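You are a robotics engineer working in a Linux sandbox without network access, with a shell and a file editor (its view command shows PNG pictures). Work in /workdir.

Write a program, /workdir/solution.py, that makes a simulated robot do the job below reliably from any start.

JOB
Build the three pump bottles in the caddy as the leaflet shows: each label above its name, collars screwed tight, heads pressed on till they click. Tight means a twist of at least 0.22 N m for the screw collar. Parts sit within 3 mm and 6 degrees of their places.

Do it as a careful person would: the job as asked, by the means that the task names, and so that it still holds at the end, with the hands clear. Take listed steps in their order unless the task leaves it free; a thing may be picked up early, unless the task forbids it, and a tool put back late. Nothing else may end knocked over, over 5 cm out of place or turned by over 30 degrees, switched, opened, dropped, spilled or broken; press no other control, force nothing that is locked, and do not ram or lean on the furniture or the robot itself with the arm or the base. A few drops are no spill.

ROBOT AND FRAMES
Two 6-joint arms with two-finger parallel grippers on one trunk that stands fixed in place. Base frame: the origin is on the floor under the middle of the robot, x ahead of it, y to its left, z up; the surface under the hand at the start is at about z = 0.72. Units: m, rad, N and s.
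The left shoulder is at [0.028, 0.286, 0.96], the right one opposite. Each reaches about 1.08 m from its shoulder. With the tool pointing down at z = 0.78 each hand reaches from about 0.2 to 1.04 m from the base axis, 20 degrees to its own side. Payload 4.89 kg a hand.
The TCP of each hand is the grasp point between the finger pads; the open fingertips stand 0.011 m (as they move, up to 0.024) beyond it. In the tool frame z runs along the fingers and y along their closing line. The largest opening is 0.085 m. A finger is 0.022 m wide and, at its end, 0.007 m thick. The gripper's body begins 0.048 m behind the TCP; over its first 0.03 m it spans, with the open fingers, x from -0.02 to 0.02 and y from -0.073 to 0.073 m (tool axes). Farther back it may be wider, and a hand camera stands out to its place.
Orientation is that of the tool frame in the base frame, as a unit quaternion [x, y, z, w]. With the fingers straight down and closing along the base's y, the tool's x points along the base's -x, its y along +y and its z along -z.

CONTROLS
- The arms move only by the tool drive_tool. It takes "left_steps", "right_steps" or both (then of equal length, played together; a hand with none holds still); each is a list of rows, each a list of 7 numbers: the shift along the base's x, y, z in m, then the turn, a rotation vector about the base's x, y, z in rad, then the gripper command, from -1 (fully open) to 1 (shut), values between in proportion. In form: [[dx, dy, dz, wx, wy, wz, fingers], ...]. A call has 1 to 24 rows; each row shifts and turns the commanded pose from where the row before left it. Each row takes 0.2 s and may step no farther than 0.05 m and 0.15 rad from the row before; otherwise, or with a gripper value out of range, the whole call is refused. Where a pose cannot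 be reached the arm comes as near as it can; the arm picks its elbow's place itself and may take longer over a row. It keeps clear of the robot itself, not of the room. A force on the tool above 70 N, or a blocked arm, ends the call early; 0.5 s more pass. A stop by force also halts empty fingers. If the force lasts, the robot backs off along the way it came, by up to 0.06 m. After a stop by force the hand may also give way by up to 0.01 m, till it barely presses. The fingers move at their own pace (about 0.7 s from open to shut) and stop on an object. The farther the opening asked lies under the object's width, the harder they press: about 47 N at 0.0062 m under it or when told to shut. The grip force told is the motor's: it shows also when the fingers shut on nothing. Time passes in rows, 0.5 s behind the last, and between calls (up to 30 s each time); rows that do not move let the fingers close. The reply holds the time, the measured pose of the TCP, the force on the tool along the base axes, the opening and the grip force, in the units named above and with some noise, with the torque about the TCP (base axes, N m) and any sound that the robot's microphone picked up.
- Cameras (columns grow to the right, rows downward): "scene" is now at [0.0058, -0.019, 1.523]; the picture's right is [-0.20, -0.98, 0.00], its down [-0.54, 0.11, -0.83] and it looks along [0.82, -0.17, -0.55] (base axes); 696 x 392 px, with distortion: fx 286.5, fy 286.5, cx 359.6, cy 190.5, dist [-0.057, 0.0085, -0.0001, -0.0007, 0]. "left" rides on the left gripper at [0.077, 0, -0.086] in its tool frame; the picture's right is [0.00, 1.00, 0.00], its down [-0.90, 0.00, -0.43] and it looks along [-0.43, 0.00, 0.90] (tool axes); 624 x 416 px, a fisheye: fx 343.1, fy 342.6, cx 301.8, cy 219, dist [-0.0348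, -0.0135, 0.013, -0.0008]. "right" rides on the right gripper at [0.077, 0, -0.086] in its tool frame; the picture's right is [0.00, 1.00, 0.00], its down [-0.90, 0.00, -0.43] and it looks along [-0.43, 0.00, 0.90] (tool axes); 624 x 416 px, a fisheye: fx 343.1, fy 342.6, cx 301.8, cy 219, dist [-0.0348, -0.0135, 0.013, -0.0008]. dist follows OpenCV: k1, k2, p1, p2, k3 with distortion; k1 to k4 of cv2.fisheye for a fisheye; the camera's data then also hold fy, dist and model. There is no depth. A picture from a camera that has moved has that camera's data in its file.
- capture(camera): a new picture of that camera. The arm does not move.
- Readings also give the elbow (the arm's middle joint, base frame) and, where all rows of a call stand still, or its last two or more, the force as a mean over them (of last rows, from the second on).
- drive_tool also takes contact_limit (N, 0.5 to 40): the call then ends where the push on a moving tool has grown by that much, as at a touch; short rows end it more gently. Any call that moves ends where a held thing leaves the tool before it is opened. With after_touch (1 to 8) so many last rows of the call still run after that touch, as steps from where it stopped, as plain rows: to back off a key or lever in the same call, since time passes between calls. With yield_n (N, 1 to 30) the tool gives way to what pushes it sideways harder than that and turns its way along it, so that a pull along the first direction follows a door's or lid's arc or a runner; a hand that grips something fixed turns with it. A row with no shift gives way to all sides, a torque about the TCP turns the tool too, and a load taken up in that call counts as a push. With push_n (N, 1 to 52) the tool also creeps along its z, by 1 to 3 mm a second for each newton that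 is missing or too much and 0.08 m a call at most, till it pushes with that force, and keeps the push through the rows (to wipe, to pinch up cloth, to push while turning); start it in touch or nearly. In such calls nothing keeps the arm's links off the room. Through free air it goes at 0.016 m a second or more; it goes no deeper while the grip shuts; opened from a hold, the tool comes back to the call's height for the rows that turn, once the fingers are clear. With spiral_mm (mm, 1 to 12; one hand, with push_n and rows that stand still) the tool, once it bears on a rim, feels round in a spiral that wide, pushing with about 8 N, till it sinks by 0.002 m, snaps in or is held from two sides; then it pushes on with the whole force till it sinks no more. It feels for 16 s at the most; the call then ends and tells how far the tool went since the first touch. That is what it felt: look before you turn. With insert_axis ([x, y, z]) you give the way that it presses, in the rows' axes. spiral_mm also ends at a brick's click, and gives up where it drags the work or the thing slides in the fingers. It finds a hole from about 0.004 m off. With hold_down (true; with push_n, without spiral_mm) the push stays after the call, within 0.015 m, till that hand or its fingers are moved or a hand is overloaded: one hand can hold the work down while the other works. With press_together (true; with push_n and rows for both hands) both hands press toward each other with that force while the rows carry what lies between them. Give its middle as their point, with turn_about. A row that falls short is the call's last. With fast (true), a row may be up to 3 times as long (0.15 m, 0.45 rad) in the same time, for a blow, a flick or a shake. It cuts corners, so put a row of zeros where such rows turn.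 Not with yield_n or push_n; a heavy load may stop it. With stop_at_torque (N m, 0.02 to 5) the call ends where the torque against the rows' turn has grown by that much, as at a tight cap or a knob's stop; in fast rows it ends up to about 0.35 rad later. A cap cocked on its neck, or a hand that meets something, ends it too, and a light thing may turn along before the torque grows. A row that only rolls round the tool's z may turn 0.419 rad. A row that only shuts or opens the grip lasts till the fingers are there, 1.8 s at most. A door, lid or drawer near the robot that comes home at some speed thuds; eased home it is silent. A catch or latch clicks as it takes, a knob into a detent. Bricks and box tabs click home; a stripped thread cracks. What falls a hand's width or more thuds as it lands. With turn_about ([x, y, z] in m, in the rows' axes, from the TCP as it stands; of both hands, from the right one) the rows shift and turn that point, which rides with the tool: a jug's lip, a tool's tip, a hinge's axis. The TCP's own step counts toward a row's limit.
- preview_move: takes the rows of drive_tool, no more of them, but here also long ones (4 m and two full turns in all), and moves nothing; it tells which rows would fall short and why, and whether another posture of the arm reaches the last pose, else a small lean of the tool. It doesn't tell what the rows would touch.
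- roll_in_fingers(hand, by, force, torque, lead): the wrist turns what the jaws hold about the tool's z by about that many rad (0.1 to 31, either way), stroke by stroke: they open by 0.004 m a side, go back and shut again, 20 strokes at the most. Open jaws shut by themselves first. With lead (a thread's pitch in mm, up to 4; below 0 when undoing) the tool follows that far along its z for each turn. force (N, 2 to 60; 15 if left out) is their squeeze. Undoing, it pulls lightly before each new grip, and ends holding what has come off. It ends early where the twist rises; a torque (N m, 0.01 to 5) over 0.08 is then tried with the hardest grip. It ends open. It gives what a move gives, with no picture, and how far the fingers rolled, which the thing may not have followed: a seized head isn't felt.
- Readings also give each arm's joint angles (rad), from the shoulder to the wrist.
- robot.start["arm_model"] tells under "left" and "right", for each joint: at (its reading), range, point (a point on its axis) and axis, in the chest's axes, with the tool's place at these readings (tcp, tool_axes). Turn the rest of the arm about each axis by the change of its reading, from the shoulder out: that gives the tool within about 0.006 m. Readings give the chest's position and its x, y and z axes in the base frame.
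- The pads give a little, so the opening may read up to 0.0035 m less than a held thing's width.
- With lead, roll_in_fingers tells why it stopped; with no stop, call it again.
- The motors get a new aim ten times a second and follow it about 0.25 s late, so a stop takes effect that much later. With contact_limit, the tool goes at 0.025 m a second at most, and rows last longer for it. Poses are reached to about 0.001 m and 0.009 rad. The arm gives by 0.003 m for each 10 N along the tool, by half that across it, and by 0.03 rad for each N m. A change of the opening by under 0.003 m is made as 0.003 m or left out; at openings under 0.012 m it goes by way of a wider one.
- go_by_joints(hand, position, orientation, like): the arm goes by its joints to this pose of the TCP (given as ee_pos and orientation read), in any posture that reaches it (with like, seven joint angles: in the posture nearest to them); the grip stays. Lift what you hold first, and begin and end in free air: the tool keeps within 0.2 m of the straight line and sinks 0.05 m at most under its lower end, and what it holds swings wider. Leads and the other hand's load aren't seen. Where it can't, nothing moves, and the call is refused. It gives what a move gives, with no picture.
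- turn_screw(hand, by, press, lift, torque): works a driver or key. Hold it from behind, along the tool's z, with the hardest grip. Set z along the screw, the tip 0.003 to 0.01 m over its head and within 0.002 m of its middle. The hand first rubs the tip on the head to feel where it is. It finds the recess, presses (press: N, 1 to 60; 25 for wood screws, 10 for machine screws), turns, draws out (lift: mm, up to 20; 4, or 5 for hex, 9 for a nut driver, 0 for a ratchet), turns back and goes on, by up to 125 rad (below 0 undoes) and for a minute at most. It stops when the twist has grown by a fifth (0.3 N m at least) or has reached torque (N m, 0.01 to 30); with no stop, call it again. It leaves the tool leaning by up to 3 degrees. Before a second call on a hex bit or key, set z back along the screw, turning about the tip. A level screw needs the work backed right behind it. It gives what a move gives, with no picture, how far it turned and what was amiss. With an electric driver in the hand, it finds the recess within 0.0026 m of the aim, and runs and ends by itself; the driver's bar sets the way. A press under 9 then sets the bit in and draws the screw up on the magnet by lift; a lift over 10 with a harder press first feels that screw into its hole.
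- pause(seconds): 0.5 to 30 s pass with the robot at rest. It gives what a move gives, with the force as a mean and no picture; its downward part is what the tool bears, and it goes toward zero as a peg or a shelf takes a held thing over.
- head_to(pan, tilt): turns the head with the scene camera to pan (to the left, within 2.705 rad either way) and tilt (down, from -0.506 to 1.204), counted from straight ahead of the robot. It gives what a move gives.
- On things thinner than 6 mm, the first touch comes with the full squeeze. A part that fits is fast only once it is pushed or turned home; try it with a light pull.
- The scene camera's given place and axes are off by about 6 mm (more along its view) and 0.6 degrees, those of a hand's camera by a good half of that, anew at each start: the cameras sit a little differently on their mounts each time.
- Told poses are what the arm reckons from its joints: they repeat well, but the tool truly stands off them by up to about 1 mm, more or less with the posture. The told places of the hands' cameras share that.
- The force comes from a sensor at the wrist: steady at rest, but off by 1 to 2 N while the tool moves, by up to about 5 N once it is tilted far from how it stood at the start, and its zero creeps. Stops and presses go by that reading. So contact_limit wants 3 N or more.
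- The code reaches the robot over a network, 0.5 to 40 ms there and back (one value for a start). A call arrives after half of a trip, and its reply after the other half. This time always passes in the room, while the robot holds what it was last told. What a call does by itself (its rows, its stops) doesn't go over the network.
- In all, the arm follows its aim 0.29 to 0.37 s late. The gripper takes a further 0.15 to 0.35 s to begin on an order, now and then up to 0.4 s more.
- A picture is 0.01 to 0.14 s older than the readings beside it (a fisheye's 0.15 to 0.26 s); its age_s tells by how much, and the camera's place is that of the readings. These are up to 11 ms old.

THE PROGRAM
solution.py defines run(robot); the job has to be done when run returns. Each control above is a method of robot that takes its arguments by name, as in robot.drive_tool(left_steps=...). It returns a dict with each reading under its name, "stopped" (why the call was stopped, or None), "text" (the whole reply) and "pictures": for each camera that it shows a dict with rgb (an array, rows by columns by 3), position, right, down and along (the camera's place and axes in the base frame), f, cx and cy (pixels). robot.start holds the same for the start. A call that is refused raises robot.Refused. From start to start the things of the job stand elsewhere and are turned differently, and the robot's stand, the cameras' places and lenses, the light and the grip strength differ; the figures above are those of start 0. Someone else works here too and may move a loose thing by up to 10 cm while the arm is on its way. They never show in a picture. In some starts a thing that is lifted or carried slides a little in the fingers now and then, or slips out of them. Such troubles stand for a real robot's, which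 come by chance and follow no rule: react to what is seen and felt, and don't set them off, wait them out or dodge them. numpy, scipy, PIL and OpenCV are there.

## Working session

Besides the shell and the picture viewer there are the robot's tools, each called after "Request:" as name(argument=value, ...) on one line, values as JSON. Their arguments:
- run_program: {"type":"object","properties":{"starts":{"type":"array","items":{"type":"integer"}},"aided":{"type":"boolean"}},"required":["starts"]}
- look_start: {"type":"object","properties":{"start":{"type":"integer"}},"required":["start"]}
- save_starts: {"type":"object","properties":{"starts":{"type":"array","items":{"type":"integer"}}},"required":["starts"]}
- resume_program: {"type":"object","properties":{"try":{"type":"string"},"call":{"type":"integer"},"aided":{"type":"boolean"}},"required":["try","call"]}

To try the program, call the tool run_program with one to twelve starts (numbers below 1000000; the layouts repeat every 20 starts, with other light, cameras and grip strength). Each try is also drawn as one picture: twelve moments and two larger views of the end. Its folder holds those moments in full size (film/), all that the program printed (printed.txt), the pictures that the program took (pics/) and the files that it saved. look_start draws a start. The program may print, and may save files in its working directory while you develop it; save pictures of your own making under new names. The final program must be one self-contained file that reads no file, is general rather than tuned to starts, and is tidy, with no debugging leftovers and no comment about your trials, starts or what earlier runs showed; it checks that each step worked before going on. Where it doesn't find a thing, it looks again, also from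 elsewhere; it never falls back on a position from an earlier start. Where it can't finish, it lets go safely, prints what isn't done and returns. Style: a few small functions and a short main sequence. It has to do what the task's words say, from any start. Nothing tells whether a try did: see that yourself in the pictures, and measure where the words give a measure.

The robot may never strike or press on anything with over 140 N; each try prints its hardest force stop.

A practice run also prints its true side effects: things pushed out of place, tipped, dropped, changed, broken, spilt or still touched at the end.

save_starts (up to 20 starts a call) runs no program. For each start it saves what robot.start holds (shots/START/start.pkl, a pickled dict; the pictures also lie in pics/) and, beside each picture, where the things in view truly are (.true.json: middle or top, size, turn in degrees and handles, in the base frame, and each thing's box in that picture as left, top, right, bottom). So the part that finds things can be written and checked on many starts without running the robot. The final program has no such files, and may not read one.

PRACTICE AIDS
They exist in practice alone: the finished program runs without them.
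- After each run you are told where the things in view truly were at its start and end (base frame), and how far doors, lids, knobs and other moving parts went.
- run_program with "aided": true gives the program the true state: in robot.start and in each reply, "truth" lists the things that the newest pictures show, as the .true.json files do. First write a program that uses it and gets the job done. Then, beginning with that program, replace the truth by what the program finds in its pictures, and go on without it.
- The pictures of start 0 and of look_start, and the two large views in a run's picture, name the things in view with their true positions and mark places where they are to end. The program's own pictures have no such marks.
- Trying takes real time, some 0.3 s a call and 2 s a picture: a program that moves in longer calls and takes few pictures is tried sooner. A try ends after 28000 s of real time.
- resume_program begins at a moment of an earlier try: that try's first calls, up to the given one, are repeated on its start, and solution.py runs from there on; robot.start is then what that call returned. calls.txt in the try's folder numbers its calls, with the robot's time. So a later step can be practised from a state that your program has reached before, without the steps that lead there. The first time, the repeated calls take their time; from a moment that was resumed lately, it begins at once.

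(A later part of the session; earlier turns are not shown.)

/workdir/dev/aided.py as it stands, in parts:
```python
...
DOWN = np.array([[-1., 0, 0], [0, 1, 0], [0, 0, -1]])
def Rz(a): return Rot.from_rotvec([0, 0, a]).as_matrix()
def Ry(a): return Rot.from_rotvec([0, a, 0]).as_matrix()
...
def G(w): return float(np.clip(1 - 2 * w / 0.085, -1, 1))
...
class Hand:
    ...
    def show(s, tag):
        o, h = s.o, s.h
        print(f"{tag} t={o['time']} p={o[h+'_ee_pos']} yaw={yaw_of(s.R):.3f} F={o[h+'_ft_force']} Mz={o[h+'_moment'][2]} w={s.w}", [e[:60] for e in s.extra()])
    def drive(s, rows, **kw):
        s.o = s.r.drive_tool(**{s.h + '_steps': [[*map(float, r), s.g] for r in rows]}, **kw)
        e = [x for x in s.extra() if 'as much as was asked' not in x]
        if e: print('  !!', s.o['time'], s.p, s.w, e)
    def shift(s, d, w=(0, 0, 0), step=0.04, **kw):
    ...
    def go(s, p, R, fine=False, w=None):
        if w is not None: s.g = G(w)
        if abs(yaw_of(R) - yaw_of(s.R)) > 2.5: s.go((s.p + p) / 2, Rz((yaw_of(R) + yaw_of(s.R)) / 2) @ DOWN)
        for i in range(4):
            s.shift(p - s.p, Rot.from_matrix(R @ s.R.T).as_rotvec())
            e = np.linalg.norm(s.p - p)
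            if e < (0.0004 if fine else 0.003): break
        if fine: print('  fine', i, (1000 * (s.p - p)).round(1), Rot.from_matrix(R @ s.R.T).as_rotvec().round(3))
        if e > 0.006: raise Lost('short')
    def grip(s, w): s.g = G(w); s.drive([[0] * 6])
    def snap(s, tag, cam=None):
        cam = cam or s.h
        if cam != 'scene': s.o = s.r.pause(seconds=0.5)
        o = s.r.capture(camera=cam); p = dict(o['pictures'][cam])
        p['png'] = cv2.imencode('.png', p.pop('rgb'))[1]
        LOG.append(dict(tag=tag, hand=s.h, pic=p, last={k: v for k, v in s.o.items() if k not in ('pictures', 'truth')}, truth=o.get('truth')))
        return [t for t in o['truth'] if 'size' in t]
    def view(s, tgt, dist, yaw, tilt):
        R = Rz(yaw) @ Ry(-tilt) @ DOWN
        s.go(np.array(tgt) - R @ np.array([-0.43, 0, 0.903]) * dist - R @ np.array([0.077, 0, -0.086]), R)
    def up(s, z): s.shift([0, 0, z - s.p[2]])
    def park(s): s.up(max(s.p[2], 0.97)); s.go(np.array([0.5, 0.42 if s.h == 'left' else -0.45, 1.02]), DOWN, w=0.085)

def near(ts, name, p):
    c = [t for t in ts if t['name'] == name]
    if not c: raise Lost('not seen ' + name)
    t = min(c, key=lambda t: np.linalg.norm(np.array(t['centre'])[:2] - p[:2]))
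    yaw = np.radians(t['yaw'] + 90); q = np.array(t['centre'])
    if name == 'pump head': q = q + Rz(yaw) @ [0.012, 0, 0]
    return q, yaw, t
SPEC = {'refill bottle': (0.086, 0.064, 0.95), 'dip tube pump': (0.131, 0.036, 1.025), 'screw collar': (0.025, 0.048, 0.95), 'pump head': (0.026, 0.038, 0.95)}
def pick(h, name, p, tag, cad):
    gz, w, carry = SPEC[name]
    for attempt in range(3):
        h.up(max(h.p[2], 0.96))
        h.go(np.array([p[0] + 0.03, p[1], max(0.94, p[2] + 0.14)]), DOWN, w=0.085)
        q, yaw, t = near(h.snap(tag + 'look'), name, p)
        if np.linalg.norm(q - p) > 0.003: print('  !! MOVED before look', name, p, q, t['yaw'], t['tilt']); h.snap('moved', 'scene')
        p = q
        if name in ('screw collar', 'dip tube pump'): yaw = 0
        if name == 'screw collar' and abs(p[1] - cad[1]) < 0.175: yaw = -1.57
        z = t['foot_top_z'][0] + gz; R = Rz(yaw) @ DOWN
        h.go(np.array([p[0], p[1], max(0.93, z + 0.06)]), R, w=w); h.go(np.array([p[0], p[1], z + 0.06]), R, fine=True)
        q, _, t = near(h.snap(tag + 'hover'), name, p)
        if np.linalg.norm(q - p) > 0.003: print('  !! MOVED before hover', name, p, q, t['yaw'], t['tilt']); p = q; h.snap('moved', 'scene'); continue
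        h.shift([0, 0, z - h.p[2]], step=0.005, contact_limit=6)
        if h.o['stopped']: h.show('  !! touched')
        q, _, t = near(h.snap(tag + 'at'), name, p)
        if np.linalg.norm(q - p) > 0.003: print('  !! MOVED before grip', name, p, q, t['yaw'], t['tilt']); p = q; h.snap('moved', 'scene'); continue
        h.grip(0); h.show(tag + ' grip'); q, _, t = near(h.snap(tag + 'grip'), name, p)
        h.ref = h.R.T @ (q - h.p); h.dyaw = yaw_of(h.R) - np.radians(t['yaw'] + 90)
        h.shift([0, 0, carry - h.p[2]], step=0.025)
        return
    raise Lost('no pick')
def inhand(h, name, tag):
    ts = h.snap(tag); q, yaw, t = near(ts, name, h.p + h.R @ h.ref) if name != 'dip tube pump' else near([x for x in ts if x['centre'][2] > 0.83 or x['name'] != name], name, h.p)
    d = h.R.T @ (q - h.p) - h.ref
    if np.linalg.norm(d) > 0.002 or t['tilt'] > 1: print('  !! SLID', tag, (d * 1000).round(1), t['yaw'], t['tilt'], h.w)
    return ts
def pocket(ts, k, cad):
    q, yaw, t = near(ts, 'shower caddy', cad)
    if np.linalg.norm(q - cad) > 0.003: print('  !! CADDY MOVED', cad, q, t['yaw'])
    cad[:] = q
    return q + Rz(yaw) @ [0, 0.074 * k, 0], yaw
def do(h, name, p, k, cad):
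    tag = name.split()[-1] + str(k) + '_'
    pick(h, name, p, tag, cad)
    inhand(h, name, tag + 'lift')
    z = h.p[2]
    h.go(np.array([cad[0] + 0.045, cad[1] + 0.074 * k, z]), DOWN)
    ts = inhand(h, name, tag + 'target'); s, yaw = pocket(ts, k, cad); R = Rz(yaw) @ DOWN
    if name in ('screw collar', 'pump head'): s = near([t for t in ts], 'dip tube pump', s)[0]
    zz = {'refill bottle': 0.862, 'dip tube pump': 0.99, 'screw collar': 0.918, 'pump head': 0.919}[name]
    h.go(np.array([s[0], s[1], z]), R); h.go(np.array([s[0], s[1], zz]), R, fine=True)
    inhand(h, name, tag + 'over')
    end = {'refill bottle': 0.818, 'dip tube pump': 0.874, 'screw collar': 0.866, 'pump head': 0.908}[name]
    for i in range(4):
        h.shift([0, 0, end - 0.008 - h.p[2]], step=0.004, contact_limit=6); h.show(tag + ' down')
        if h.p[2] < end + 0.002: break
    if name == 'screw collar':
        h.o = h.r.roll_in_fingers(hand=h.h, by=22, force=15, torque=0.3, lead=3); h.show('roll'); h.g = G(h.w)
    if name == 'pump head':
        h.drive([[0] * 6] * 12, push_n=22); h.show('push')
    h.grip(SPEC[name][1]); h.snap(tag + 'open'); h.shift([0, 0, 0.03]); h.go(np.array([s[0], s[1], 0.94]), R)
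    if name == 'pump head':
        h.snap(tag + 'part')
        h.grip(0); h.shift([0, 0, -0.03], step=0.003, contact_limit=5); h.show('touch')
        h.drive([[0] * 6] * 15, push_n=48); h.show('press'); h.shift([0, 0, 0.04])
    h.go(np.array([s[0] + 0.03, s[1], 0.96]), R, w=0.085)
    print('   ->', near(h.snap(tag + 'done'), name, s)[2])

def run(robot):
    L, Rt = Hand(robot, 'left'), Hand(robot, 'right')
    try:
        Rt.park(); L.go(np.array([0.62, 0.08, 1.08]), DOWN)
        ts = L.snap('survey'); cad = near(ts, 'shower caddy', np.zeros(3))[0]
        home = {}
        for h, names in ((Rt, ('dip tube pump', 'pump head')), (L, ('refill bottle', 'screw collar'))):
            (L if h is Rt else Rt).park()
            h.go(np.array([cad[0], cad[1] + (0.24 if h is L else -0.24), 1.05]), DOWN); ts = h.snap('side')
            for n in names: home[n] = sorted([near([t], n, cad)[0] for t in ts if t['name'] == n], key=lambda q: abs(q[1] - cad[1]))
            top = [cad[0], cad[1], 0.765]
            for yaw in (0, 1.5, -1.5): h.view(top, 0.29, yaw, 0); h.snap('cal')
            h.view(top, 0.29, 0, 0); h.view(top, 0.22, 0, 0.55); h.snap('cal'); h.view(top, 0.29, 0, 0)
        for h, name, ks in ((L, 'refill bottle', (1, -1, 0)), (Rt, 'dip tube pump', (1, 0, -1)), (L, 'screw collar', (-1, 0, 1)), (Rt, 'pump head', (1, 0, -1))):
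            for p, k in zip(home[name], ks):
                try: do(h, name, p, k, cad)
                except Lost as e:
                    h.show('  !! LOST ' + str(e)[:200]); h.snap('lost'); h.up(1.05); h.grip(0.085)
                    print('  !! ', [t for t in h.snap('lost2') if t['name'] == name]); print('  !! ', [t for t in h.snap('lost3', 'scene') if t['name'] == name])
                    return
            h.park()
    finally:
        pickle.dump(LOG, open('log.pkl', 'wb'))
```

```bash
cd /workdir; grep -e SLID -e MOVED -e grip runs/011_start3/printed.txt | cut -c1-150; stat -c '%y %n' runs/011_start0/solution.py runs/011_start0/film.png runs/011_start3/solution.py runs/011_start3/film.png solution.py
python3 - <<'EOF'
s=open('dev/aided.py').read()
s=s.replace("for i in range(4):\n            s.shift(p","for i in range(2):\n            s.shift(p").replace("(0.0004 if fine","(0.0007 if fine").replace("        if fine: print('  fine', i, (1000 * (s.p - p)).round(1), Rot.from_matrix(R @ s.R.T).as_rotvec().round(3))\n","")
s=s.replace("def pick(h, name, p, tag, cad):","""def slack(hand, p, R):
    side = 1 if hand == 'left' else -1
    W = np.array(p) - 0.242 * R[:, 2] - [0.06, 0.42 * side, 0.96]
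    a = np.arctan2(W[1], W[0]) + side * np.arcsin(0.134 / np.hypot(W[0], W[1]))
    n = np.array([-np.sin(a), np.cos(a), 0]); u = np.cross(R[:, 2], n); u /= np.linalg.norm(u)
    return 0.817 - np.linalg.norm(W - (W @ n) * n - 0.1 * u)
def pick(h, name, p, tag, cad, k):""")
s=s.replace("    gz, w, carry = SPEC[name]\n","""    gz, w, carry = SPEC[name]
    for h.tilt in (0, 0.25, 0.45, 0.65):
        if slack(h.h, [cad[0] + 0.045, cad[1] + 0.074 * k, carry], Ry(-h.tilt) @ DOWN) > 0.02: break
    print(tag, 'tilt', h.tilt); h.dz = 0.008 * h.tilt * (name != 'refill bottle'); gz += h.dz
""")
s=s.replace("R = Rz(yaw) @ DOWN\n        h.go(np.array([p[0], p[1], max","R = Rz(yaw) @ Ry(-h.tilt) @ DOWN\n        h.go(np.array([p[0], p[1], max")
s=s.replace("def do(h, name, p, k, cad):","def do(h, other, name, p, k, cad):").replace("pick(h, name, p, tag, cad)\n","pick(h, name, p, tag, cad, k)\n")
s=s.replace("cad[1] + 0.074 * k, z]), DOWN)","cad[1] + 0.074 * k, z]), Ry(-h.tilt) @ DOWN)").replace("pocket(ts, k, cad); R = Rz(yaw) @ DOWN","pocket(ts, k, cad); R = Rz(yaw) @ Ry(-h.tilt) @ DOWN")
a=s.index("    zz = {"); b=s.index("def run(")
s=s[:a]+'''    zz = {'refill bottle': 0.862, 'dip tube pump': 0.99, 'screw collar': 0.918, 'pump head': 0.919}[name] + h.dz
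    h.go(np.array([s[0], s[1], z]), R); h.go(np.array([s[0], s[1], zz]), R, fine=True)
    inhand(h, name, tag + 'over')
    end = {'refill bottle': 0.818, 'dip tube pump': 0.874, 'screw collar': 0.866, 'pump head': 0.908}[name] + h.dz
    for i in range(3):
        h.shift([0, 0, end - 0.012 - h.p[2]], step=0.004, contact_limit=6); h.show(tag + ' down')
        if h.p[2] < end + 0.002: break
    if name == 'pump head':
        h.drive([[0] * 6] * 12, push_n=20, insert_axis=[0, 0, -1]) if h.tilt == 0 else h.shift([0, 0, -0.011], step=0.001); h.show('push')
    h.grip(SPEC[name][1]); h.snap(tag + 'open'); h.shift([0, 0, 0.04]); h.go(np.array([s[0], s[1], 0.94]), R)
    g = h
    if name in ('screw collar', 'pump head') and slack(h.h, [s[0] + 0.03, s[1], 0.96], DOWN) < 0.015:
        h.park(); g = other; g.o = h.o
    R = Rz(yaw) @ DOWN
    if name == 'screw collar':
        g.go(np.array([s[0] + 0.03, s[1], 0.96]), R, w=0.085); s = near(g.snap(tag + 'loose'), name, s)[0]; print('   loose', s)
        g.go(np.array([s[0], s[1], 0.92]), R, w=0.048, fine=True); g.shift([0, 0, 0.866 - g.p[2]], step=0.005, contact_limit=6)
        g.o = g.r.roll_in_fingers(hand=g.h, by=22, force=15, torque=0.3, lead=3); g.show('roll'); g.g = G(g.w); g.snap(tag + 'rolled'); g.shift([0, 0, 0.06])
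    if name == 'pump head':
        g.go(np.array([s[0] + 0.03, s[1], 0.96]), R, w=0.085); s = near(g.snap(tag + 'part'), name, s)[0]; print('   part', s)
        g.go(np.array([s[0], s[1], 0.935]), R, w=0, fine=True); g.grip(0); g.shift([0, 0, -0.025], step=0.003, contact_limit=5); g.show('touch')
        g.drive([[0] * 6] * 15, push_n=48); g.show('press'); g.shift([0, 0, 0.04])
    if slack(g.h, [s[0] + 0.03, s[1], 0.96], DOWN) < 0.01: R = Rz(yaw) @ Ry(-h.tilt) @ DOWN
    g.go(np.array([s[0] + 0.03, s[1], 0.96]), R, w=0.085)
    print('   ->', list(near(g.snap(tag + 'done'), name, s)[2].values()))
    if g is not h: g.park(); h.o = g.o

'''+s[b:]
s=s.replace("try: do(h, name, p, k, cad)","try: do(h, L if h is Rt else Rt, name, p, k, cad)")
s=s.replace("h.snap('lost'); h.up(1.05); h.grip(0.085)","h.snap('lost')\n                    if h.w > 0.008 and h.g == 1: return\n                    h.up(1.02); h.grip(0.085)")
s=s.replace("        Rt.park(); L.go(","""        for q in ([0.1, 0, 0], [0.6, 0, 0]):
            o = robot.preview_move(left_steps=[q + [0, 0, 0, -1]]); print(o)
        Rt.park(); L.go(""").replace("print(o)","print({k: v for k, v in o.items() if k not in ('truth', 'pictures')})")
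s=s.replace("for yaw in (0, 1.5, -1.5): h.view(top, 0.29, yaw, 0); h.snap('cal')\n            h.view(top, 0.29, 0, 0); h.view(top, 0.22, 0, 0.55); h.snap('cal'); h.view(top, 0.29, 0, 0)",
 "sd = 1 if h is L else -1; top = [cad[0], cad[1] + 0.03 * sd, 0.765]\n            for yaw in (1.5 * sd, -1.5 * sd, 0): h.view(top, 0.29, yaw, 0); h.snap('cal')\n            h.view(top, 0.22, 0, 0.55); h.snap('cal'); h.view(top, 0.29, 0, 0)")
s=s.replace("top = [cad[0], cad[1], 0.765]\n            ","")
open('dev/aided.py','w').write(s)
exec(s)
print(slack('left',[0.7367,-0.1667,0.9498],DOWN), slack('left',[0.7323,-0.1718,0.959],DOWN), [slack('left',[0.785,-0.204,0.95],Ry(-t)@DOWN).round(3) for t in (0,.25,.45,.65)], [slack('right',[0.785,0.144,1.025],Ry(-t)@DOWN).round(3) for t in (0,.25,.45,.65)], slack('left',[0.74,-0.06,0.94],DOWN))
EOF
cp dev/aided.py solution.py
```

```text
bottle1_ grip t=77.6 p=[0.7492, 0.0494, 0.8159] yaw=-0.190 F=[0.4, 0.0, 3.6] Mz=-0.01 w=0.05 []
  !! SLID bottle1_over [0.1 0.6 3.2] -90.0 0 0.05
bottle-1_ grip t=123.0 p=[0.7628, 0.1195, 0.8158] yaw=-0.184 F=[0.8, 0.0, 0.3] Mz=0.01 w=0.05 []
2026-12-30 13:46:41.424007277 +0000 runs/011_start0/solution.py
1970-01-01 00:00:00.000000000 +0000 runs/011_start0/film.png
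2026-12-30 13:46:41.264455169 +0000 runs/011_start3/solution.py
1970-01-01 00:00:00.000000000 +0000 runs/011_start3/film.png
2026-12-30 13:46:08.547601898 +0000 solution.py
-0.0020279094215835958 -0.0047194079793732024 [np.float64(-0.061), np.float64(-0.013), np.float64(0.022), np.float64(0.051)] [np.float64(-0.048), np.float64(0.004), np.float64(0.043), np.float64(0.076)] 0.06212900336483207
```

Request:
run_program(starts=[1,2,3,4,5,7,8,10,12,15,16,19], aided=true)

```text
start 1: the program ran to its end; ended at 813 s after 524 calls; force stops 0; side effects: none; picture: runs/012_start1/film.png
truly, at the start (base frame, m): shower caddy middle [0.74, 0.02, 0.742], turned -90.0 degrees; refill bottle middle [0.797, 0.184, 0.785], turned -93.0 degrees; dip tube pump middle [0.805, -0.164, 0.805], turned -90.0 degrees; refill bottle middle [0.805, 0.329, 0.785], turned -93.0 degrees; dip tube pump middle [0.805, -0.226, 0.805], turned -90.0 degrees; refill bottle middle [0.801, 0.257, 0.785], turned -93.0 degrees; dip tube pump middle [0.805, -0.288, 0.805], turned -90.0 degrees; screw collar middle [0.71, 0.324, 0.738], turned -93.0 degrees; pump head middle [0.708, -0.164, 0.739], turned -90.0 degrees; screw collar middle [0.706, 0.262, 0.738], turned -93.0 degrees; pump head middle [0.708, -0.226, 0.739], turned -90.0 degrees; screw collar middle [0.703, 0.2, 0.738], turned -93.0 degrees; pump head middle [0.708, -0.288, 0.739], turned -90.0 degrees; bottle board middle [0.756, 0.259, 0.724], turned -93.0 degrees; pump board middle [0.76, -0.226, 0.778], turned -90.0 degrees
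truly, at the end (base frame, m): shower caddy middle [0.74, 0.02, 0.742], turned -90.0 degrees; refill bottle middle [0.74, 0.095, 0.788], turned -90.0 degrees; dip tube pump middle [0.74, 0.094, 0.813], turned -97.0 degrees; refill bottle middle [0.741, 0.02, 0.788], turned -90.0 degrees; dip tube pump middle [0.741, 0.02, 0.813], turned -90.0 degrees; refill bottle middle [0.741, -0.053, 0.788], turned -90.0 degrees; dip tube pump middle [0.742, -0.053, 0.813], turned -91.0 degrees; screw collar middle [0.74, 0.095, 0.842], turned 80.0 degrees; pump head middle [0.728, 0.094, 0.884], turned -90.0 degrees; screw collar middle [0.741, 0.02, 0.842], turned 80.0 degrees; pump head middle [0.728, 0.02, 0.884], turned -90.0 degrees; screw collar middle [0.741, -0.053, 0.842], turned 79.0 degrees; pump head middle [0.729, -0.053, 0.884], turned -90.0 degrees; bottle board middle [0.756, 0.259, 0.724], turned -93.0 degrees; pump board middle [0.76, -0.226, 0.778], turned -90.0 degrees
he torque asked for']
   -> ['screw collar', [0.74, 0.094, 0.842], [0.035, 0.035, 0.018], 79.0, 0, [0.833, 0.851]]
head1_ tilt 0.25
head1_ grip t=664.4 p=[0.7209, -0.164, 0.7575] yaw=-0.003 F=[-0.2, -0.3, 0.3] Mz=0.04 w=0.024 []
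head1_ down t=676.7 p=[0.7406, 0.0943, 0.9089] yaw=0.008 F=[-0.4, -0.2, -0.2] Mz=0.03 w=0.024 ['stopped in row 6 (right hand): the force on the tool changed']
push t=679.5 p=[0.7404, 0.0943, 0.9077] yaw=0.007 F=[-1.3, -0.1, 15.5] Mz=0.02 w=0.024 []
   part [0.739 0.094 0.889]
touch t=699.2 p=[0.7393, 0.0942, 0.9216] yaw=-0.004 F=[0.5, 0.1, 0.6] Mz=-0.01 w=0.0 ['stopped in row 7 (left hand): the force on the tool changed ']
  !! 702.8 [0.7398 0.0938 0.9163] 0.0 ['heard: snap']
press t=702.8 p=[0.7398, 0.0938, 0.9163] yaw=-0.004 F=[-5.0, 3.7, 47.6] Mz=0.0 w=0.0 ['heard: snap']
   -> ['pump head', [0.728, 0.094, 0.884], [0.024, 0.048, 0.019], -90.0, 0, [0.875, 0.894]]
head0_ tilt 0
head0_ grip t=724.1 p=[0.72, -0.2266, 0.7549] yaw=0.002 F=[-0.8, -0.7, 0.4] Mz=0.03 w=0.024 []
head0_ down t=738.7 p=[0.7399, 0.0195, 0.9066] yaw=-0.002 F=[-1.3, -0.3, 1.1] Mz=0.04 w=0.024 ['stopped in row 6 (right hand): the force on the tool changed']
push t=741.8 p=[0.7404, 0.02, 0.9047] yaw=-0.002 F=[-3.5, -2.0, 20.2] Mz=0.03 w=0.024 []
   part [0.73999817 0.01979057 0.888     ]
touch t=753.0 p=[0.7405, 0.0204, 0.9215] yaw=0.006 F=[-1.0, -0.4, 1.4] Mz=0.05 w=0.0 ['stopped in row 8 (right hand): the force on the tool changed']
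  !! 756.6 [0.7411 0.0212 0.917 ] 0.0 ['heard: snap']
press t=756.6 p=[0.7411, 0.0212, 0.917] yaw=0.008 F=[-7.5, -4.5, 47.3] Mz=0.08 w=0.0 ['heard: snap']
   -> ['pump head', [0.728, 0.02, 0.884], [0.024, 0.048, 0.019], -90.0, 0, [0.875, 0.894]]
head-1_ tilt 0
head-1_ grip t=773.5 p=[0.7202, -0.2879, 0.7545] yaw=-0.002 F=[-0.8, -0.2, 0.6] Mz=0.06 w=0.024 []
head-1_ down t=786.6 p=[0.7417, -0.0536, 0.9059] yaw=0.000 F=[-1.0, -0.4, 0.5] Mz=0.04 w=0.024 ['stopped in row 6 (right hand): the force on the tool changed']
  !! 789.7 [ 0.7418 -0.053   0.9002] 0.024 ['heard: snap']
push t=789.7 p=[0.7418, -0.053, 0.9002] yaw=0.002 F=[-4.0, -1.6, 19.9] Mz=0.07 w=0.024 ['heard: snap']
   part [ 0.741 -0.053  0.884]
touch t=801.4 p=[0.7414, -0.0527, 0.9177] yaw=-0.000 F=[-0.8, 0.1, 1.3] Mz=0.05 w=0.0 ['stopped in row 9 (right hand): the force on the tool changed']
press t=805.0 p=[0.7418, -0.0524, 0.917] yaw=-0.000 F=[-7.4, -4.6, 48.8] Mz=0.04 w=0.0 []
   -> ['pump head', [0.729, -0.053, 0.884], [0.024, 0.048, 0.019], -90.0, 0, [0.875, 0.894]]

start 2: the program ran to its end; ended at 823 s after 535 calls; force stops 0; side effects: none; picture: runs/012_start2/film.png
truly, at the start (base frame, m): shower caddy middle [0.689, -0.129, 0.742], turned -89.0 degrees; refill bottle middle [0.741, 0.043, 0.785], turned -93.0 degrees; dip tube pump middle [0.755, -0.314, 0.805], turned -90.0 degrees; refill bottle middle [0.749, 0.187, 0.785], turned -93.0 degrees; dip tube pump middle [0.755, -0.376, 0.805], turned -90.0 degrees; refill bottle middle [0.745, 0.115, 0.785], turned -93.0 degrees; dip tube pump middle [0.755, -0.438, 0.805], turned -90.0 degrees; screw collar middle [0.654, 0.182, 0.738], turned -93.0 degrees; pump head middle [0.658, -0.314, 0.739], turned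 -90.0 degrees; screw collar middle [0.65, 0.121, 0.738], turned -93.0 degrees; pump head middle [0.658, -0.376, 0.739], turned -90.0 degrees; screw collar middle [0.646, 0.059, 0.738], turned -93.0 degrees; pump head middle [0.658, -0.438, 0.739], turned -90.0 degrees; pump board middle [0.71, -0.376, 0.778], turned -90.0 degrees; bottle board middle [0.7, 0.118, 0.724], turned -93.0 degrees
truly, at the end (base frame, m): shower caddy middle [0.689, -0.129, 0.742], turned -89.0 degrees; refill bottle middle [0.689, -0.055, 0.788], turned -89.0 degrees; dip tube pump middle [0.689, -0.056, 0.813], turned -80.0 degrees; refill bottle middle [0.69, -0.129, 0.788], turned -89.0 degrees; dip tube pump middle [0.69, -0.129, 0.813], turned -89.0 degrees; refill bottle middle [0.691, -0.203, 0.788], turned -89.0 degrees; dip tube pump middle [0.692, -0.203, 0.813], turned -98.0 degrees; screw collar middle [0.689, -0.055, 0.842], turned 79.0 degrees; pump head middle [0.677, -0.056, 0.884], turned -90.0 degrees; screw collar middle [0.69, -0.129, 0.842], turned 79.0 degrees; pump head middle [0.68, -0.203, 0.884], turned -89.0 degrees; screw collar middle [0.691, -0.203, 0.842], turned 64.0 degrees; pump head middle [0.678, -0.129, 0.884], turned -89.0 degrees; pump board middle [0.71, -0.376, 0.778], turned -90.0 degrees
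0 p=[0.6885, -0.0553, 0.9068] yaw=0.020 F=[-0.4, 0.2, -0.1] Mz=0.01 w=0.0239 ['stopped in row 6 (right hand): the force on the tool changed']
push t=696.0 p=[0.6891, -0.055, 0.9043] yaw=0.010 F=[-2.0, 0.0, 19.7] Mz=-0.01 w=0.0239 []
   part [ 0.68899817 -0.05579057  0.888     ]
touch t=708.1 p=[0.6891, -0.0553, 0.9215] yaw=0.020 F=[-0.4, -0.4, 1.5] Mz=0.01 w=0.0 ['stopped in row 7 (right hand): the force on the tool changed']
  !! 711.8 [ 0.6893 -0.0551  0.9174] 0.0 ['heard: snap']
press t=711.8 p=[0.6893, -0.0551, 0.9174] yaw=0.012 F=[-6.4, -2.7, 47.2] Mz=-0.04 w=0.0 ['heard: snap']
   -> ['pump head', [0.677, -0.056, 0.884], [0.024, 0.048, 0.019], -90.0, 0, [0.875, 0.894]]
head0_ tilt 0
  !! MOVED before hover pump head [ 0.67  -0.376  0.739] [ 0.67  -0.438  0.739] -90.0 0
head0_ grip t=738.3 p=[0.6703, -0.4378, 0.7558] yaw=0.006 F=[-0.4, -0.1, 0.8] Mz=0.01 w=0.0239 []
head0_ down t=752.5 p=[0.6893, -0.1282, 0.9075] yaw=0.022 F=[-0.3, -0.2, 1.1] Mz=0.0 w=0.0239 ['stopped in row 6 (right hand): the force on the tool changed']
push t=755.5 p=[0.6896, -0.1282, 0.9058] yaw=0.022 F=[-2.4, -0.3, 21.1] Mz=-0.01 w=0.0239 []
   part [ 0.68899817 -0.12879057  0.889     ]
touch t=766.7 p=[0.6897, -0.129, 0.9223] yaw=0.020 F=[0.1, 0.0, 1.4] Mz=0.01 w=0.0 ['stopped in row 8 (right hand): the force on the tool changed']
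  !! 770.4 [ 0.6901 -0.1287  0.9173] 0.0 ['heard: snap']
press t=770.4 p=[0.6901, -0.1287, 0.9173] yaw=0.020 F=[-6.0, -1.3, 47.0] Mz=-0.03 w=0.0 ['heard: snap']
   -> ['pump head', [0.677, -0.129, 0.884], [0.024, 0.048, 0.019], -89.0, 0, [0.875, 0.894]]
head-1_ tilt 0
  !! MOVED before look pump head [ 0.67  -0.438  0.739] [ 0.69397077 -0.30483708  0.739     ] -94.0 0
head-1_ grip t=787.6 p=[0.6946, -0.3048, 0.755] yaw=-0.074 F=[-0.4, -0.4, 0.8] Mz=0.01 w=0.0239 []
head-1_ down t=799.0 p=[0.6912, -0.2025, 0.907] yaw=0.016 F=[-0.4, -0.4, 0.8] Mz=0.01 w=0.0239 ['stopped in row 6 (right hand): the force on the tool changed']
push t=802.0 p=[0.6919, -0.2022, 0.905] yaw=0.016 F=[-2.9, -1.4, 19.0] Mz=0.01 w=0.0239 []
   part [ 0.69099817 -0.20279057  0.889     ]
touch t=813.2 p=[0.6912, -0.2026, 0.9223] yaw=0.020 F=[-0.7, -0.4, 1.6] Mz=0.0 w=0.0 ['stopped in row 7 (right hand): the force on the tool changed']
  !! 816.8 [ 0.6915 -0.2023  0.9172] 0.0 ['heard: snap']
press t=816.8 p=[0.6915, -0.2023, 0.9172] yaw=0.020 F=[-7.7, -2.8, 48.3] Mz=-0.01 w=0.0 ['heard: snap']
   -> ['pump head', [0.68, -0.203, 0.884], [0.024, 0.048, 0.019], -89.0, 0, [0.875, 0.894]]

start 3: the program ran to its end; ended at 857 s after 536 calls; force stops 0; side effects: none; picture: runs/012_start3/film.png
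truly, at the start (base frame, m): shower caddy middle [0.69, -0.13, 0.742], turned -90.0 degrees; refill bottle middle [0.749, 0.049, 0.785], turned -101.0 degrees; dip tube pump middle [0.755, -0.314, 0.805], turned -90.0 degrees; refill bottle middle [0.777, 0.191, 0.785], turned -101.0 degrees; dip tube pump middle [0.755, -0.376, 0.805], turned -90.0 degrees; refill bottle middle [0.763, 0.12, 0.785], turned -101.0 degrees; dip tube pump middle [0.755, -0.438, 0.805], turned -90.0 degrees; screw collar middle [0.682, 0.199, 0.738], turned -101.0 degrees; pump head middle [0.658, -0.314, 0.739], turned -90.0 degrees; screw collar middle [0.67, 0.138, 0.738], turned -101.0 degrees; pump head middle [0.658, -0.376, 0.739], turned -90.0 degrees; screw collar middle [0.658, 0.078, 0.738], turned -101.0 degrees; pump head middle [0.658, -0.438, 0.739], turned -90.0 degrees; bottle board middle [0.719, 0.129, 0.724], turned -101.0 degrees; pump board middle [0.71, -0.376, 0.778], turned -90.0 degrees
truly, at the end (base frame, m): shower caddy middle [0.69, -0.13, 0.742], turned -91.0 degrees; refill bottle middle [0.691, -0.057, 0.788], turned -91.0 degrees; dip tube pump middle [0.691, -0.056, 0.813], turned -84.0 degrees; refill bottle middle [0.69, -0.13, 0.788], turned -91.0 degrees; dip tube pump middle [0.69, -0.13, 0.813], turned -88.0 degrees; refill bottle middle [0.689, -0.205, 0.788], turned -91.0 degrees; dip tube pump middle [0.689, -0.205, 0.813], turned -91.0 degrees; screw collar middle [0.69, -0.13, 0.842], turned 62.0 degrees; pump head middle [0.679, -0.056, 0.884], turned -92.0 degrees; screw collar middle [0.691, -0.057, 0.842], turned 63.0 degrees; pump head middle [0.678, -0.13, 0.884], turned -91.0 degrees; screw collar middle [0.689, -0.205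, 0.842], turned 61.0 degrees; pump head middle [0.517, -0.399, 0.729], turned 54.0 degrees; pump board middle [0.71, -0.376, 0.778], turned -90.0 degrees
[0.69, -0.056, 0.842], [0.035, 0.035, 0.018], 57.0, 0, [0.833, 0.851]]
head1_ tilt 0
head1_ grip t=715.1 p=[0.6704, -0.3141, 0.7544] yaw=-0.000 F=[-0.7, -0.8, 0.4] Mz=0.02 w=0.024 []
head1_ down t=729.4 p=[0.6894, -0.0571, 0.9068] yaw=-0.022 F=[-0.3, -1.0, 0.3] Mz=-0.01 w=0.024 ['stopped in row 6 (right hand): the force on the tool changed']
push t=732.5 p=[0.6898, -0.0561, 0.9044] yaw=-0.022 F=[-2.5, 0.0, 21.3] Mz=0.02 w=0.024 []
   part [ 0.68999269 -0.05641879  0.888     ]
touch t=745.2 p=[0.6908, -0.0566, 0.9221] yaw=-0.014 F=[-0.8, -1.0, 2.1] Mz=0.03 w=0.0 ['stopped in row 8 (right hand): the force on the tool changed']
  !! 748.9 [ 0.6916 -0.0559  0.9173] 0.0 ['heard: snap']
press t=748.9 p=[0.6916, -0.0559, 0.9173] yaw=-0.014 F=[-6.2, -3.2, 46.7] Mz=0.03 w=0.0 ['heard: snap']
   -> ['pump head', [0.679, -0.056, 0.884], [0.024, 0.048, 0.019], -92.0, 0, [0.875, 0.894]]
head0_ tilt 0
head0_ grip t=766.7 p=[0.6709, -0.3759, 0.7553] yaw=0.002 F=[-0.7, -1.2, 0.4] Mz=0.03 w=0.024 []
head0_ down t=779.2 p=[0.6885, -0.1299, 0.9074] yaw=-0.018 F=[-0.2, -0.3, 1.9] Mz=0.01 w=0.024 ['stopped in row 6 (right hand): the force on the tool changed']
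push t=782.3 p=[0.6885, -0.1293, 0.9069] yaw=-0.018 F=[-1.6, -1.9, 19.2] Mz=0.02 w=0.024 []
   part [ 0.68799817 -0.13020943  0.89      ]
touch t=794.1 p=[0.6884, -0.1303, 0.9242] yaw=-0.020 F=[-0.8, -0.7, 1.2] Mz=0.0 w=0.0 ['stopped in row 7 (right hand): the force on the tool changed']
  !! 797.8 [ 0.6892 -0.1299  0.9173] 0.0 ['heard: snap']
press t=797.8 p=[0.6892, -0.1299, 0.9173] yaw=-0.020 F=[-7.3, -2.9, 48.4] Mz=0.01 w=0.0 ['heard: snap']
   -> ['pump head', [0.677, -0.13, 0.884], [0.024, 0.048, 0.019], -91.0, 0, [0.875, 0.894]]
head-1_ tilt 0
head-1_ grip t=816.6 p=[0.6702, -0.4378, 0.755] yaw=0.002 F=[-0.8, -0.9, 0.7] Mz=0.0 w=0.024 []
head-1_ down t=830.9 p=[0.689, -0.2042, 0.9071] yaw=-0.014 F=[-0.7, -1.1, 1.6] Mz=0.0 w=0.024 ['stopped in row 6 (right hand): the force on the tool changed']
push t=834.0 p=[0.6895, -0.2039, 0.9064] yaw=-0.014 F=[-4.5, -2.0, 19.4] Mz=-0.01 w=0.024 []
  !! 835.7 [ 0.69   -0.2038  0.9058] 0.0381 ['heard: thud']
   part [ 0.68899817 -0.13020943  0.884     ]
touch t=846.9 p=[0.6897, -0.13, 0.9177] yaw=-0.016 F=[-0.9, -1.0, 0.9] Mz=0.0 w=0.0 ['stopped in row 9 (right hand): the force on the tool changed']
press t=850.5 p=[0.6901, -0.1298, 0.9172] yaw=-0.016 F=[-5.8, -2.5, 47.3] Mz=0.0 w=0.0 []
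   -> ['pump head', [0.678, -0.13, 0.884], [0.024, 0.048, 0.019], -91.0, 0, [0.875, 0.894]]

start 4: the program ran to its end; ended at 816 s after 527 calls; force stops 0; side effects: none; picture: runs/012_start4/film.png
truly, at the start (base frame, m): shower caddy middle [0.738, -0.132, 0.742], turned -93.0 degrees; refill bottle middle [0.805, 0.043, 0.785], turned -90.0 degrees; dip tube pump middle [0.805, -0.314, 0.805], turned -90.0 degrees; refill bottle middle [0.805, 0.189, 0.785], turned -90.0 degrees; dip tube pump middle [0.805, -0.376, 0.805], turned -90.0 degrees; refill bottle middle [0.805, 0.116, 0.785], turned -90.0 degrees; dip tube pump middle [0.805, -0.438, 0.805], turned -90.0 degrees; screw collar middle [0.71, 0.178, 0.738], turned -90.0 degrees; pump head middle [0.708, -0.314, 0.739], turned -90.0 degrees; screw collar middle [0.71, 0.116, 0.738], turned -90.0 degrees; pump head middle [0.708, -0.376, 0.739], turned -90.0 degrees; screw collar middle [0.71, 0.054, 0.738], turned -90.0 degrees; pump head middle [0.708, -0.438, 0.739], turned -90.0 degrees; bottle board middle [0.76, 0.116, 0.724], turned -90.0 degrees; pump board middle [0.76, -0.376, 0.778], turned -90.0 degrees
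truly, at the end (base frame, m): shower caddy middle [0.738, -0.131, 0.742], turned -93.0 degrees; refill bottle middle [0.742, -0.057, 0.788], turned -93.0 degrees; dip tube pump middle [0.742, -0.056, 0.813], turned -93.0 degrees; refill bottle middle [0.738, -0.13, 0.788], turned -93.0 degrees; dip tube pump middle [0.739, -0.131, 0.813], turned -92.0 degrees; refill bottle middle [0.735, -0.205, 0.788], turned -93.0 degrees; dip tube pump middle [0.735, -0.205, 0.813], turned -94.0 degrees; screw collar middle [0.742, -0.057, 0.842], turned 80.0 degrees; pump head middle [0.73, -0.055, 0.884], turned -93.0 degrees; screw collar middle [0.738, -0.13, 0.842], turned 62.0 degrees; pump head middle [0.727, -0.13, 0.884], turned -93.0 degrees; screw collar middle [0.735, -0.205, 0.842], turned 79.0 degrees; pump head middle [0.722, -0.205, 0.884], turned -93.0 degrees; pump board middle [0.76, -0.376, 0.778], turned -90.0 degrees
 0.842], [0.035, 0.035, 0.018], 80.0, 0, [0.833, 0.851]]
head1_ tilt 0
head1_ grip t=683.9 p=[0.7201, -0.3138, 0.7559] yaw=0.004 F=[0.5, -0.4, 0.2] Mz=0.0 w=0.0241 []
head1_ down t=696.5 p=[0.7424, -0.0569, 0.9081] yaw=-0.052 F=[-0.2, -0.5, 1.5] Mz=0.01 w=0.0241 ['stopped in row 5 (right hand): the force on the tool changed']
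push t=699.6 p=[0.7424, -0.0565, 0.9062] yaw=-0.054 F=[-0.7, -2.4, 19.7] Mz=-0.01 w=0.0241 []
   part [ 0.74198355 -0.05662803  0.889     ]
touch t=710.5 p=[0.7423, -0.0566, 0.922] yaw=-0.054 F=[0.9, -0.3, 1.0] Mz=0.01 w=0.0 ['stopped in row 7 (right hand): the force on the tool changed']
  !! 714.2 [ 0.7429 -0.0564  0.9166] 0.0 ['heard: snap']
press t=714.2 p=[0.7429, -0.0564, 0.9166] yaw=-0.054 F=[-4.8, -2.3, 46.6] Mz=0.0 w=0.0 ['heard: snap']
   -> ['pump head', [0.73, -0.055, 0.884], [0.024, 0.048, 0.019], -93.0, 0, [0.875, 0.894]]
head0_ tilt 0
head0_ grip t=731.1 p=[0.7199, -0.3762, 0.7558] yaw=-0.000 F=[0.0, 0.0, 1.0] Mz=0.0 w=0.0241 []
head0_ down t=743.8 p=[0.7373, -0.1314, 0.908] yaw=-0.054 F=[-0.2, -0.9, -0.1] Mz=0.01 w=0.0241 ['stopped in row 6 (right hand): the force on the tool changed']
push t=746.8 p=[0.7384, -0.1316, 0.9066] yaw=-0.054 F=[-1.4, -2.7, 21.0] Mz=0.02 w=0.0241 []
   part [ 0.73798355 -0.13062803  0.889     ]
touch t=757.9 p=[0.7386, -0.1308, 0.9224] yaw=-0.054 F=[0.0, -0.5, 1.5] Mz=0.02 w=0.0 ['stopped in row 7 (right hand): the force on the tool changed']
  !! 761.5 [ 0.739  -0.1304  0.9165] 0.0 ['heard: snap']
press t=761.5 p=[0.739, -0.1304, 0.9165] yaw=-0.054 F=[-5.0, -1.9, 46.5] Mz=0.01 w=0.0 ['heard: snap']
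   -> ['pump head', [0.727, -0.13, 0.884], [0.024, 0.048, 0.019], -93.0, 0, [0.875, 0.894]]
head-1_ tilt 0
head-1_ grip t=778.3 p=[0.72, -0.4383, 0.7549] yaw=0.008 F=[0.1, -1.0, 0.7] Mz=0.02 w=0.0241 []
head-1_ down t=791.2 p=[0.7338, -0.2065, 0.9067] yaw=-0.050 F=[-0.6, -0.6, 0.8] Mz=0.03 w=0.0241 ['stopped in row 6 (right hand): the force on the tool changed']
push t=794.2 p=[0.7342, -0.2061, 0.905] yaw=-0.050 F=[-2.3, -1.6, 20.2] Mz=0.02 w=0.0241 []
   part [ 0.73398355 -0.20562803  0.889     ]
touch t=805.5 p=[0.7349, -0.2052, 0.9215] yaw=-0.048 F=[-0.2, -0.7, 0.9] Mz=0.03 w=0.0 ['stopped in row 8 (right hand): the force on the tool changed']
  !! 809.1 [ 0.7354 -0.2052  0.9165] 0.0 ['heard: snap']
press t=809.1 p=[0.7354, -0.2052, 0.9165] yaw=-0.048 F=[-5.5, -1.0, 47.5] Mz=0.03 w=0.0 ['heard: snap']
   -> ['pump head', [0.722, -0.205, 0.884], [0.024, 0.048, 0.019], -93.0, 0, [0.875, 0.894]]

start 5: the program ran to its end; ended at 671 s after 412 calls; force stops 0; side effects: none; picture: runs/012_start5/film.png
truly, at the start (base frame, m): shower caddy middle [0.641, -0.072, 0.742], turned -89.0 degrees; refill bottle middle [0.704, 0.094, 0.785], turned -96.0 degrees; dip tube pump middle [0.705, -0.264, 0.805], turned -90.0 degrees; refill bottle middle [0.72, 0.238, 0.785], turned -96.0 degrees; dip tube pump middle [0.705, -0.326, 0.805], turned -90.0 degrees; refill bottle middle [0.712, 0.166, 0.785], turned -96.0 degrees; dip tube pump middle [0.705, -0.388, 0.805], turned -90.0 degrees; screw collar middle [0.624, 0.237, 0.738], turned -96.0 degrees; pump head middle [0.608, -0.264, 0.739], turned -90.0 degrees; screw collar middle [0.618, 0.176, 0.738], turned -96.0 degrees; pump head middle [0.608, -0.326, 0.739], turned -90.0 degrees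; screw collar middle [0.611, 0.114, 0.738], turned -96.0 degrees; pump head middle [0.608, -0.388, 0.739], turned -90.0 degrees; pump board middle [0.66, -0.326, 0.778], turned -90.0 degrees; bottle board middle [0.667, 0.17, 0.724], turned -96.0 degrees
truly, at the end (base frame, m): shower caddy middle [0.641, -0.072, 0.742], turned -89.0 degrees; refill bottle middle [0.64, 0.002, 0.788], turned -87.0 degrees; dip tube pump middle [0.639, 0.002, 0.813], turned -62.0 degrees; refill bottle middle [0.641, -0.072, 0.788], turned -89.0 degrees; dip tube pump middle [0.64, -0.072, 0.813], turned -90.0 degrees; refill bottle middle [0.642, -0.146, 0.788], turned -89.0 degrees; dip tube pump middle [0.643, -0.146, 0.813], turned -90.0 degrees; screw collar middle [0.64, 0.002, 0.842], turned 82.0 degrees; pump head middle [0.646, -0.267, 0.739], turned -40.0 degrees; screw collar middle [0.641, -0.072, 0.842], turned 79.0 degrees; pump head middle [0.608, -0.326, 0.739], turned -90.0 degrees; screw collar middle [0.642, -0.146, 0.842], turned 74.0 degrees; pump head middle [0.608, -0.388, 0.739], turned -90.0 degrees; pump board middle [0.66, -0.326, 0.778], turned -90.0 degrees; bottle board middle [0.667, 0.17, 0.724], turned -96.0 degrees
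004 F=[-0.5, 0.2, 0.8] Mz=0.0 w=0.0348 []
collar0_ down t=434.9 p=[0.6414, -0.0722, 0.8654] yaw=0.024 F=[-0.6, 0.1, 1.1] Mz=0.01 w=0.0348 ['stopped in row 16 (left hand): the force on the tool changed']
   loose [ 0.64  -0.072  0.849]
roll t=519.8 p=[0.6414, -0.0723, 0.8595] yaw=-0.434 F=[-0.8, -0.4, 0.0] Mz=0.0 w=0.0519 ['fingers rolled: 15.952', 'strokes: 8', 'stopped: the twist at the wrist rose to the torque asked for']
   -> ['screw collar', [0.641, -0.072, 0.842], [0.035, 0.035, 0.018], 79.0, 0, [0.833, 0.851]]
collar1_ tilt 0
collar1_ grip t=538.6 p=[0.624, 0.2371, 0.7549] yaw=-0.000 F=[-0.3, -0.2, 0.7] Mz=0.0 w=0.0348 []
collar1_ down t=555.3 p=[0.6405, 0.0024, 0.8665] yaw=0.012 F=[-1.1, 0.2, 1.4] Mz=0.0 w=0.0348 ['stopped in row 16 (left hand): the force on the tool changed']
   loose [0.64  0.002 0.849]
roll t=641.3 p=[0.6394, 0.0022, 0.86] yaw=-0.340 F=[-0.7, 0.4, 0.2] Mz=-0.01 w=0.0519 ['fingers rolled: 15.83', 'strokes: 8', 'stopped: the twist at the wrist rose to the torque asked for']
   -> ['screw collar', [0.64, 0.002, 0.842], [0.035, 0.035, 0.018], 82.0, 0, [0.833, 0.851]]
head1_ tilt 0
head1_ grip t=663.1 p=[0.621, -0.2642, 0.7555] yaw=-0.006 F=[-0.1, -0.6, 0.0] Mz=0.0 w=0.0241 []
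  !! 666.2 [ 0.6199 -0.2642  0.9384] 0.0 ['stopped in row 8 (right hand): the held thing left the tool; the commanded pose is now the measured one']
  !! LOST stopped in row 8 (right hand): the held thing left the tool; the commanded pose is now the measured one t=666.2 p=[0.6199, -0.2642, 0.9384] yaw=-0.006 F=[-0.1, 0.5, -0.9] Mz=0.01 w=0.0 ['stopped in row 8 (right hand): the held thing left the tool;']
  !!  [{'name': 'pump head', 'centre': [0.646, -0.267, 0.739], 'size': [0.024, 0.048, 0.019], 'yaw': -40.0, 'tilt': 0, 'foot_top_z': [0.729, 0.748]}, {'name': 'pump head', 'centre': [0.608, -0.326, 0.739], 'size': [0.024, 0.048, 0.019], 'yaw': -90.0, 'tilt': 0, 'foot_top_z': [0.729, 0.748]}, {'name': 'pump head', 'centre': [0.608, -0.388, 0.739], 'size': [0.024, 0.048, 0.019], 'yaw': -90.0, 'tilt': 0, 'foot_top_z': [0.729, 0.748]}]
  !!  [{'name': 'pump head', 'centre': [0.646, -0.267, 0.739], 'size': [0.024, 0.048, 0.019], 'yaw': -40.0, 'tilt': 0, 'foot_top_z': [0.729, 0.748]}, {'name': 'pump head', 'centre': [0.608, -0.326, 0.739], 'size': [0.024, 0.048, 0.019], 'yaw': -90.0, 'tilt': 0, 'foot_top_z': [0.729, 0.748]}, {'name': 'pump head', 'centre': [0.608, -0.388, 0.739], 'size': [0.024, 0.048, 0.019], 'yaw': -90.0, 'tilt': 0, 'foot_top_z': [0.729, 0.748]}]

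start 7: the program ran to its end; ended at 803 s after 522 calls; force stops 0; side effects: none; picture: runs/012_start7/film.png
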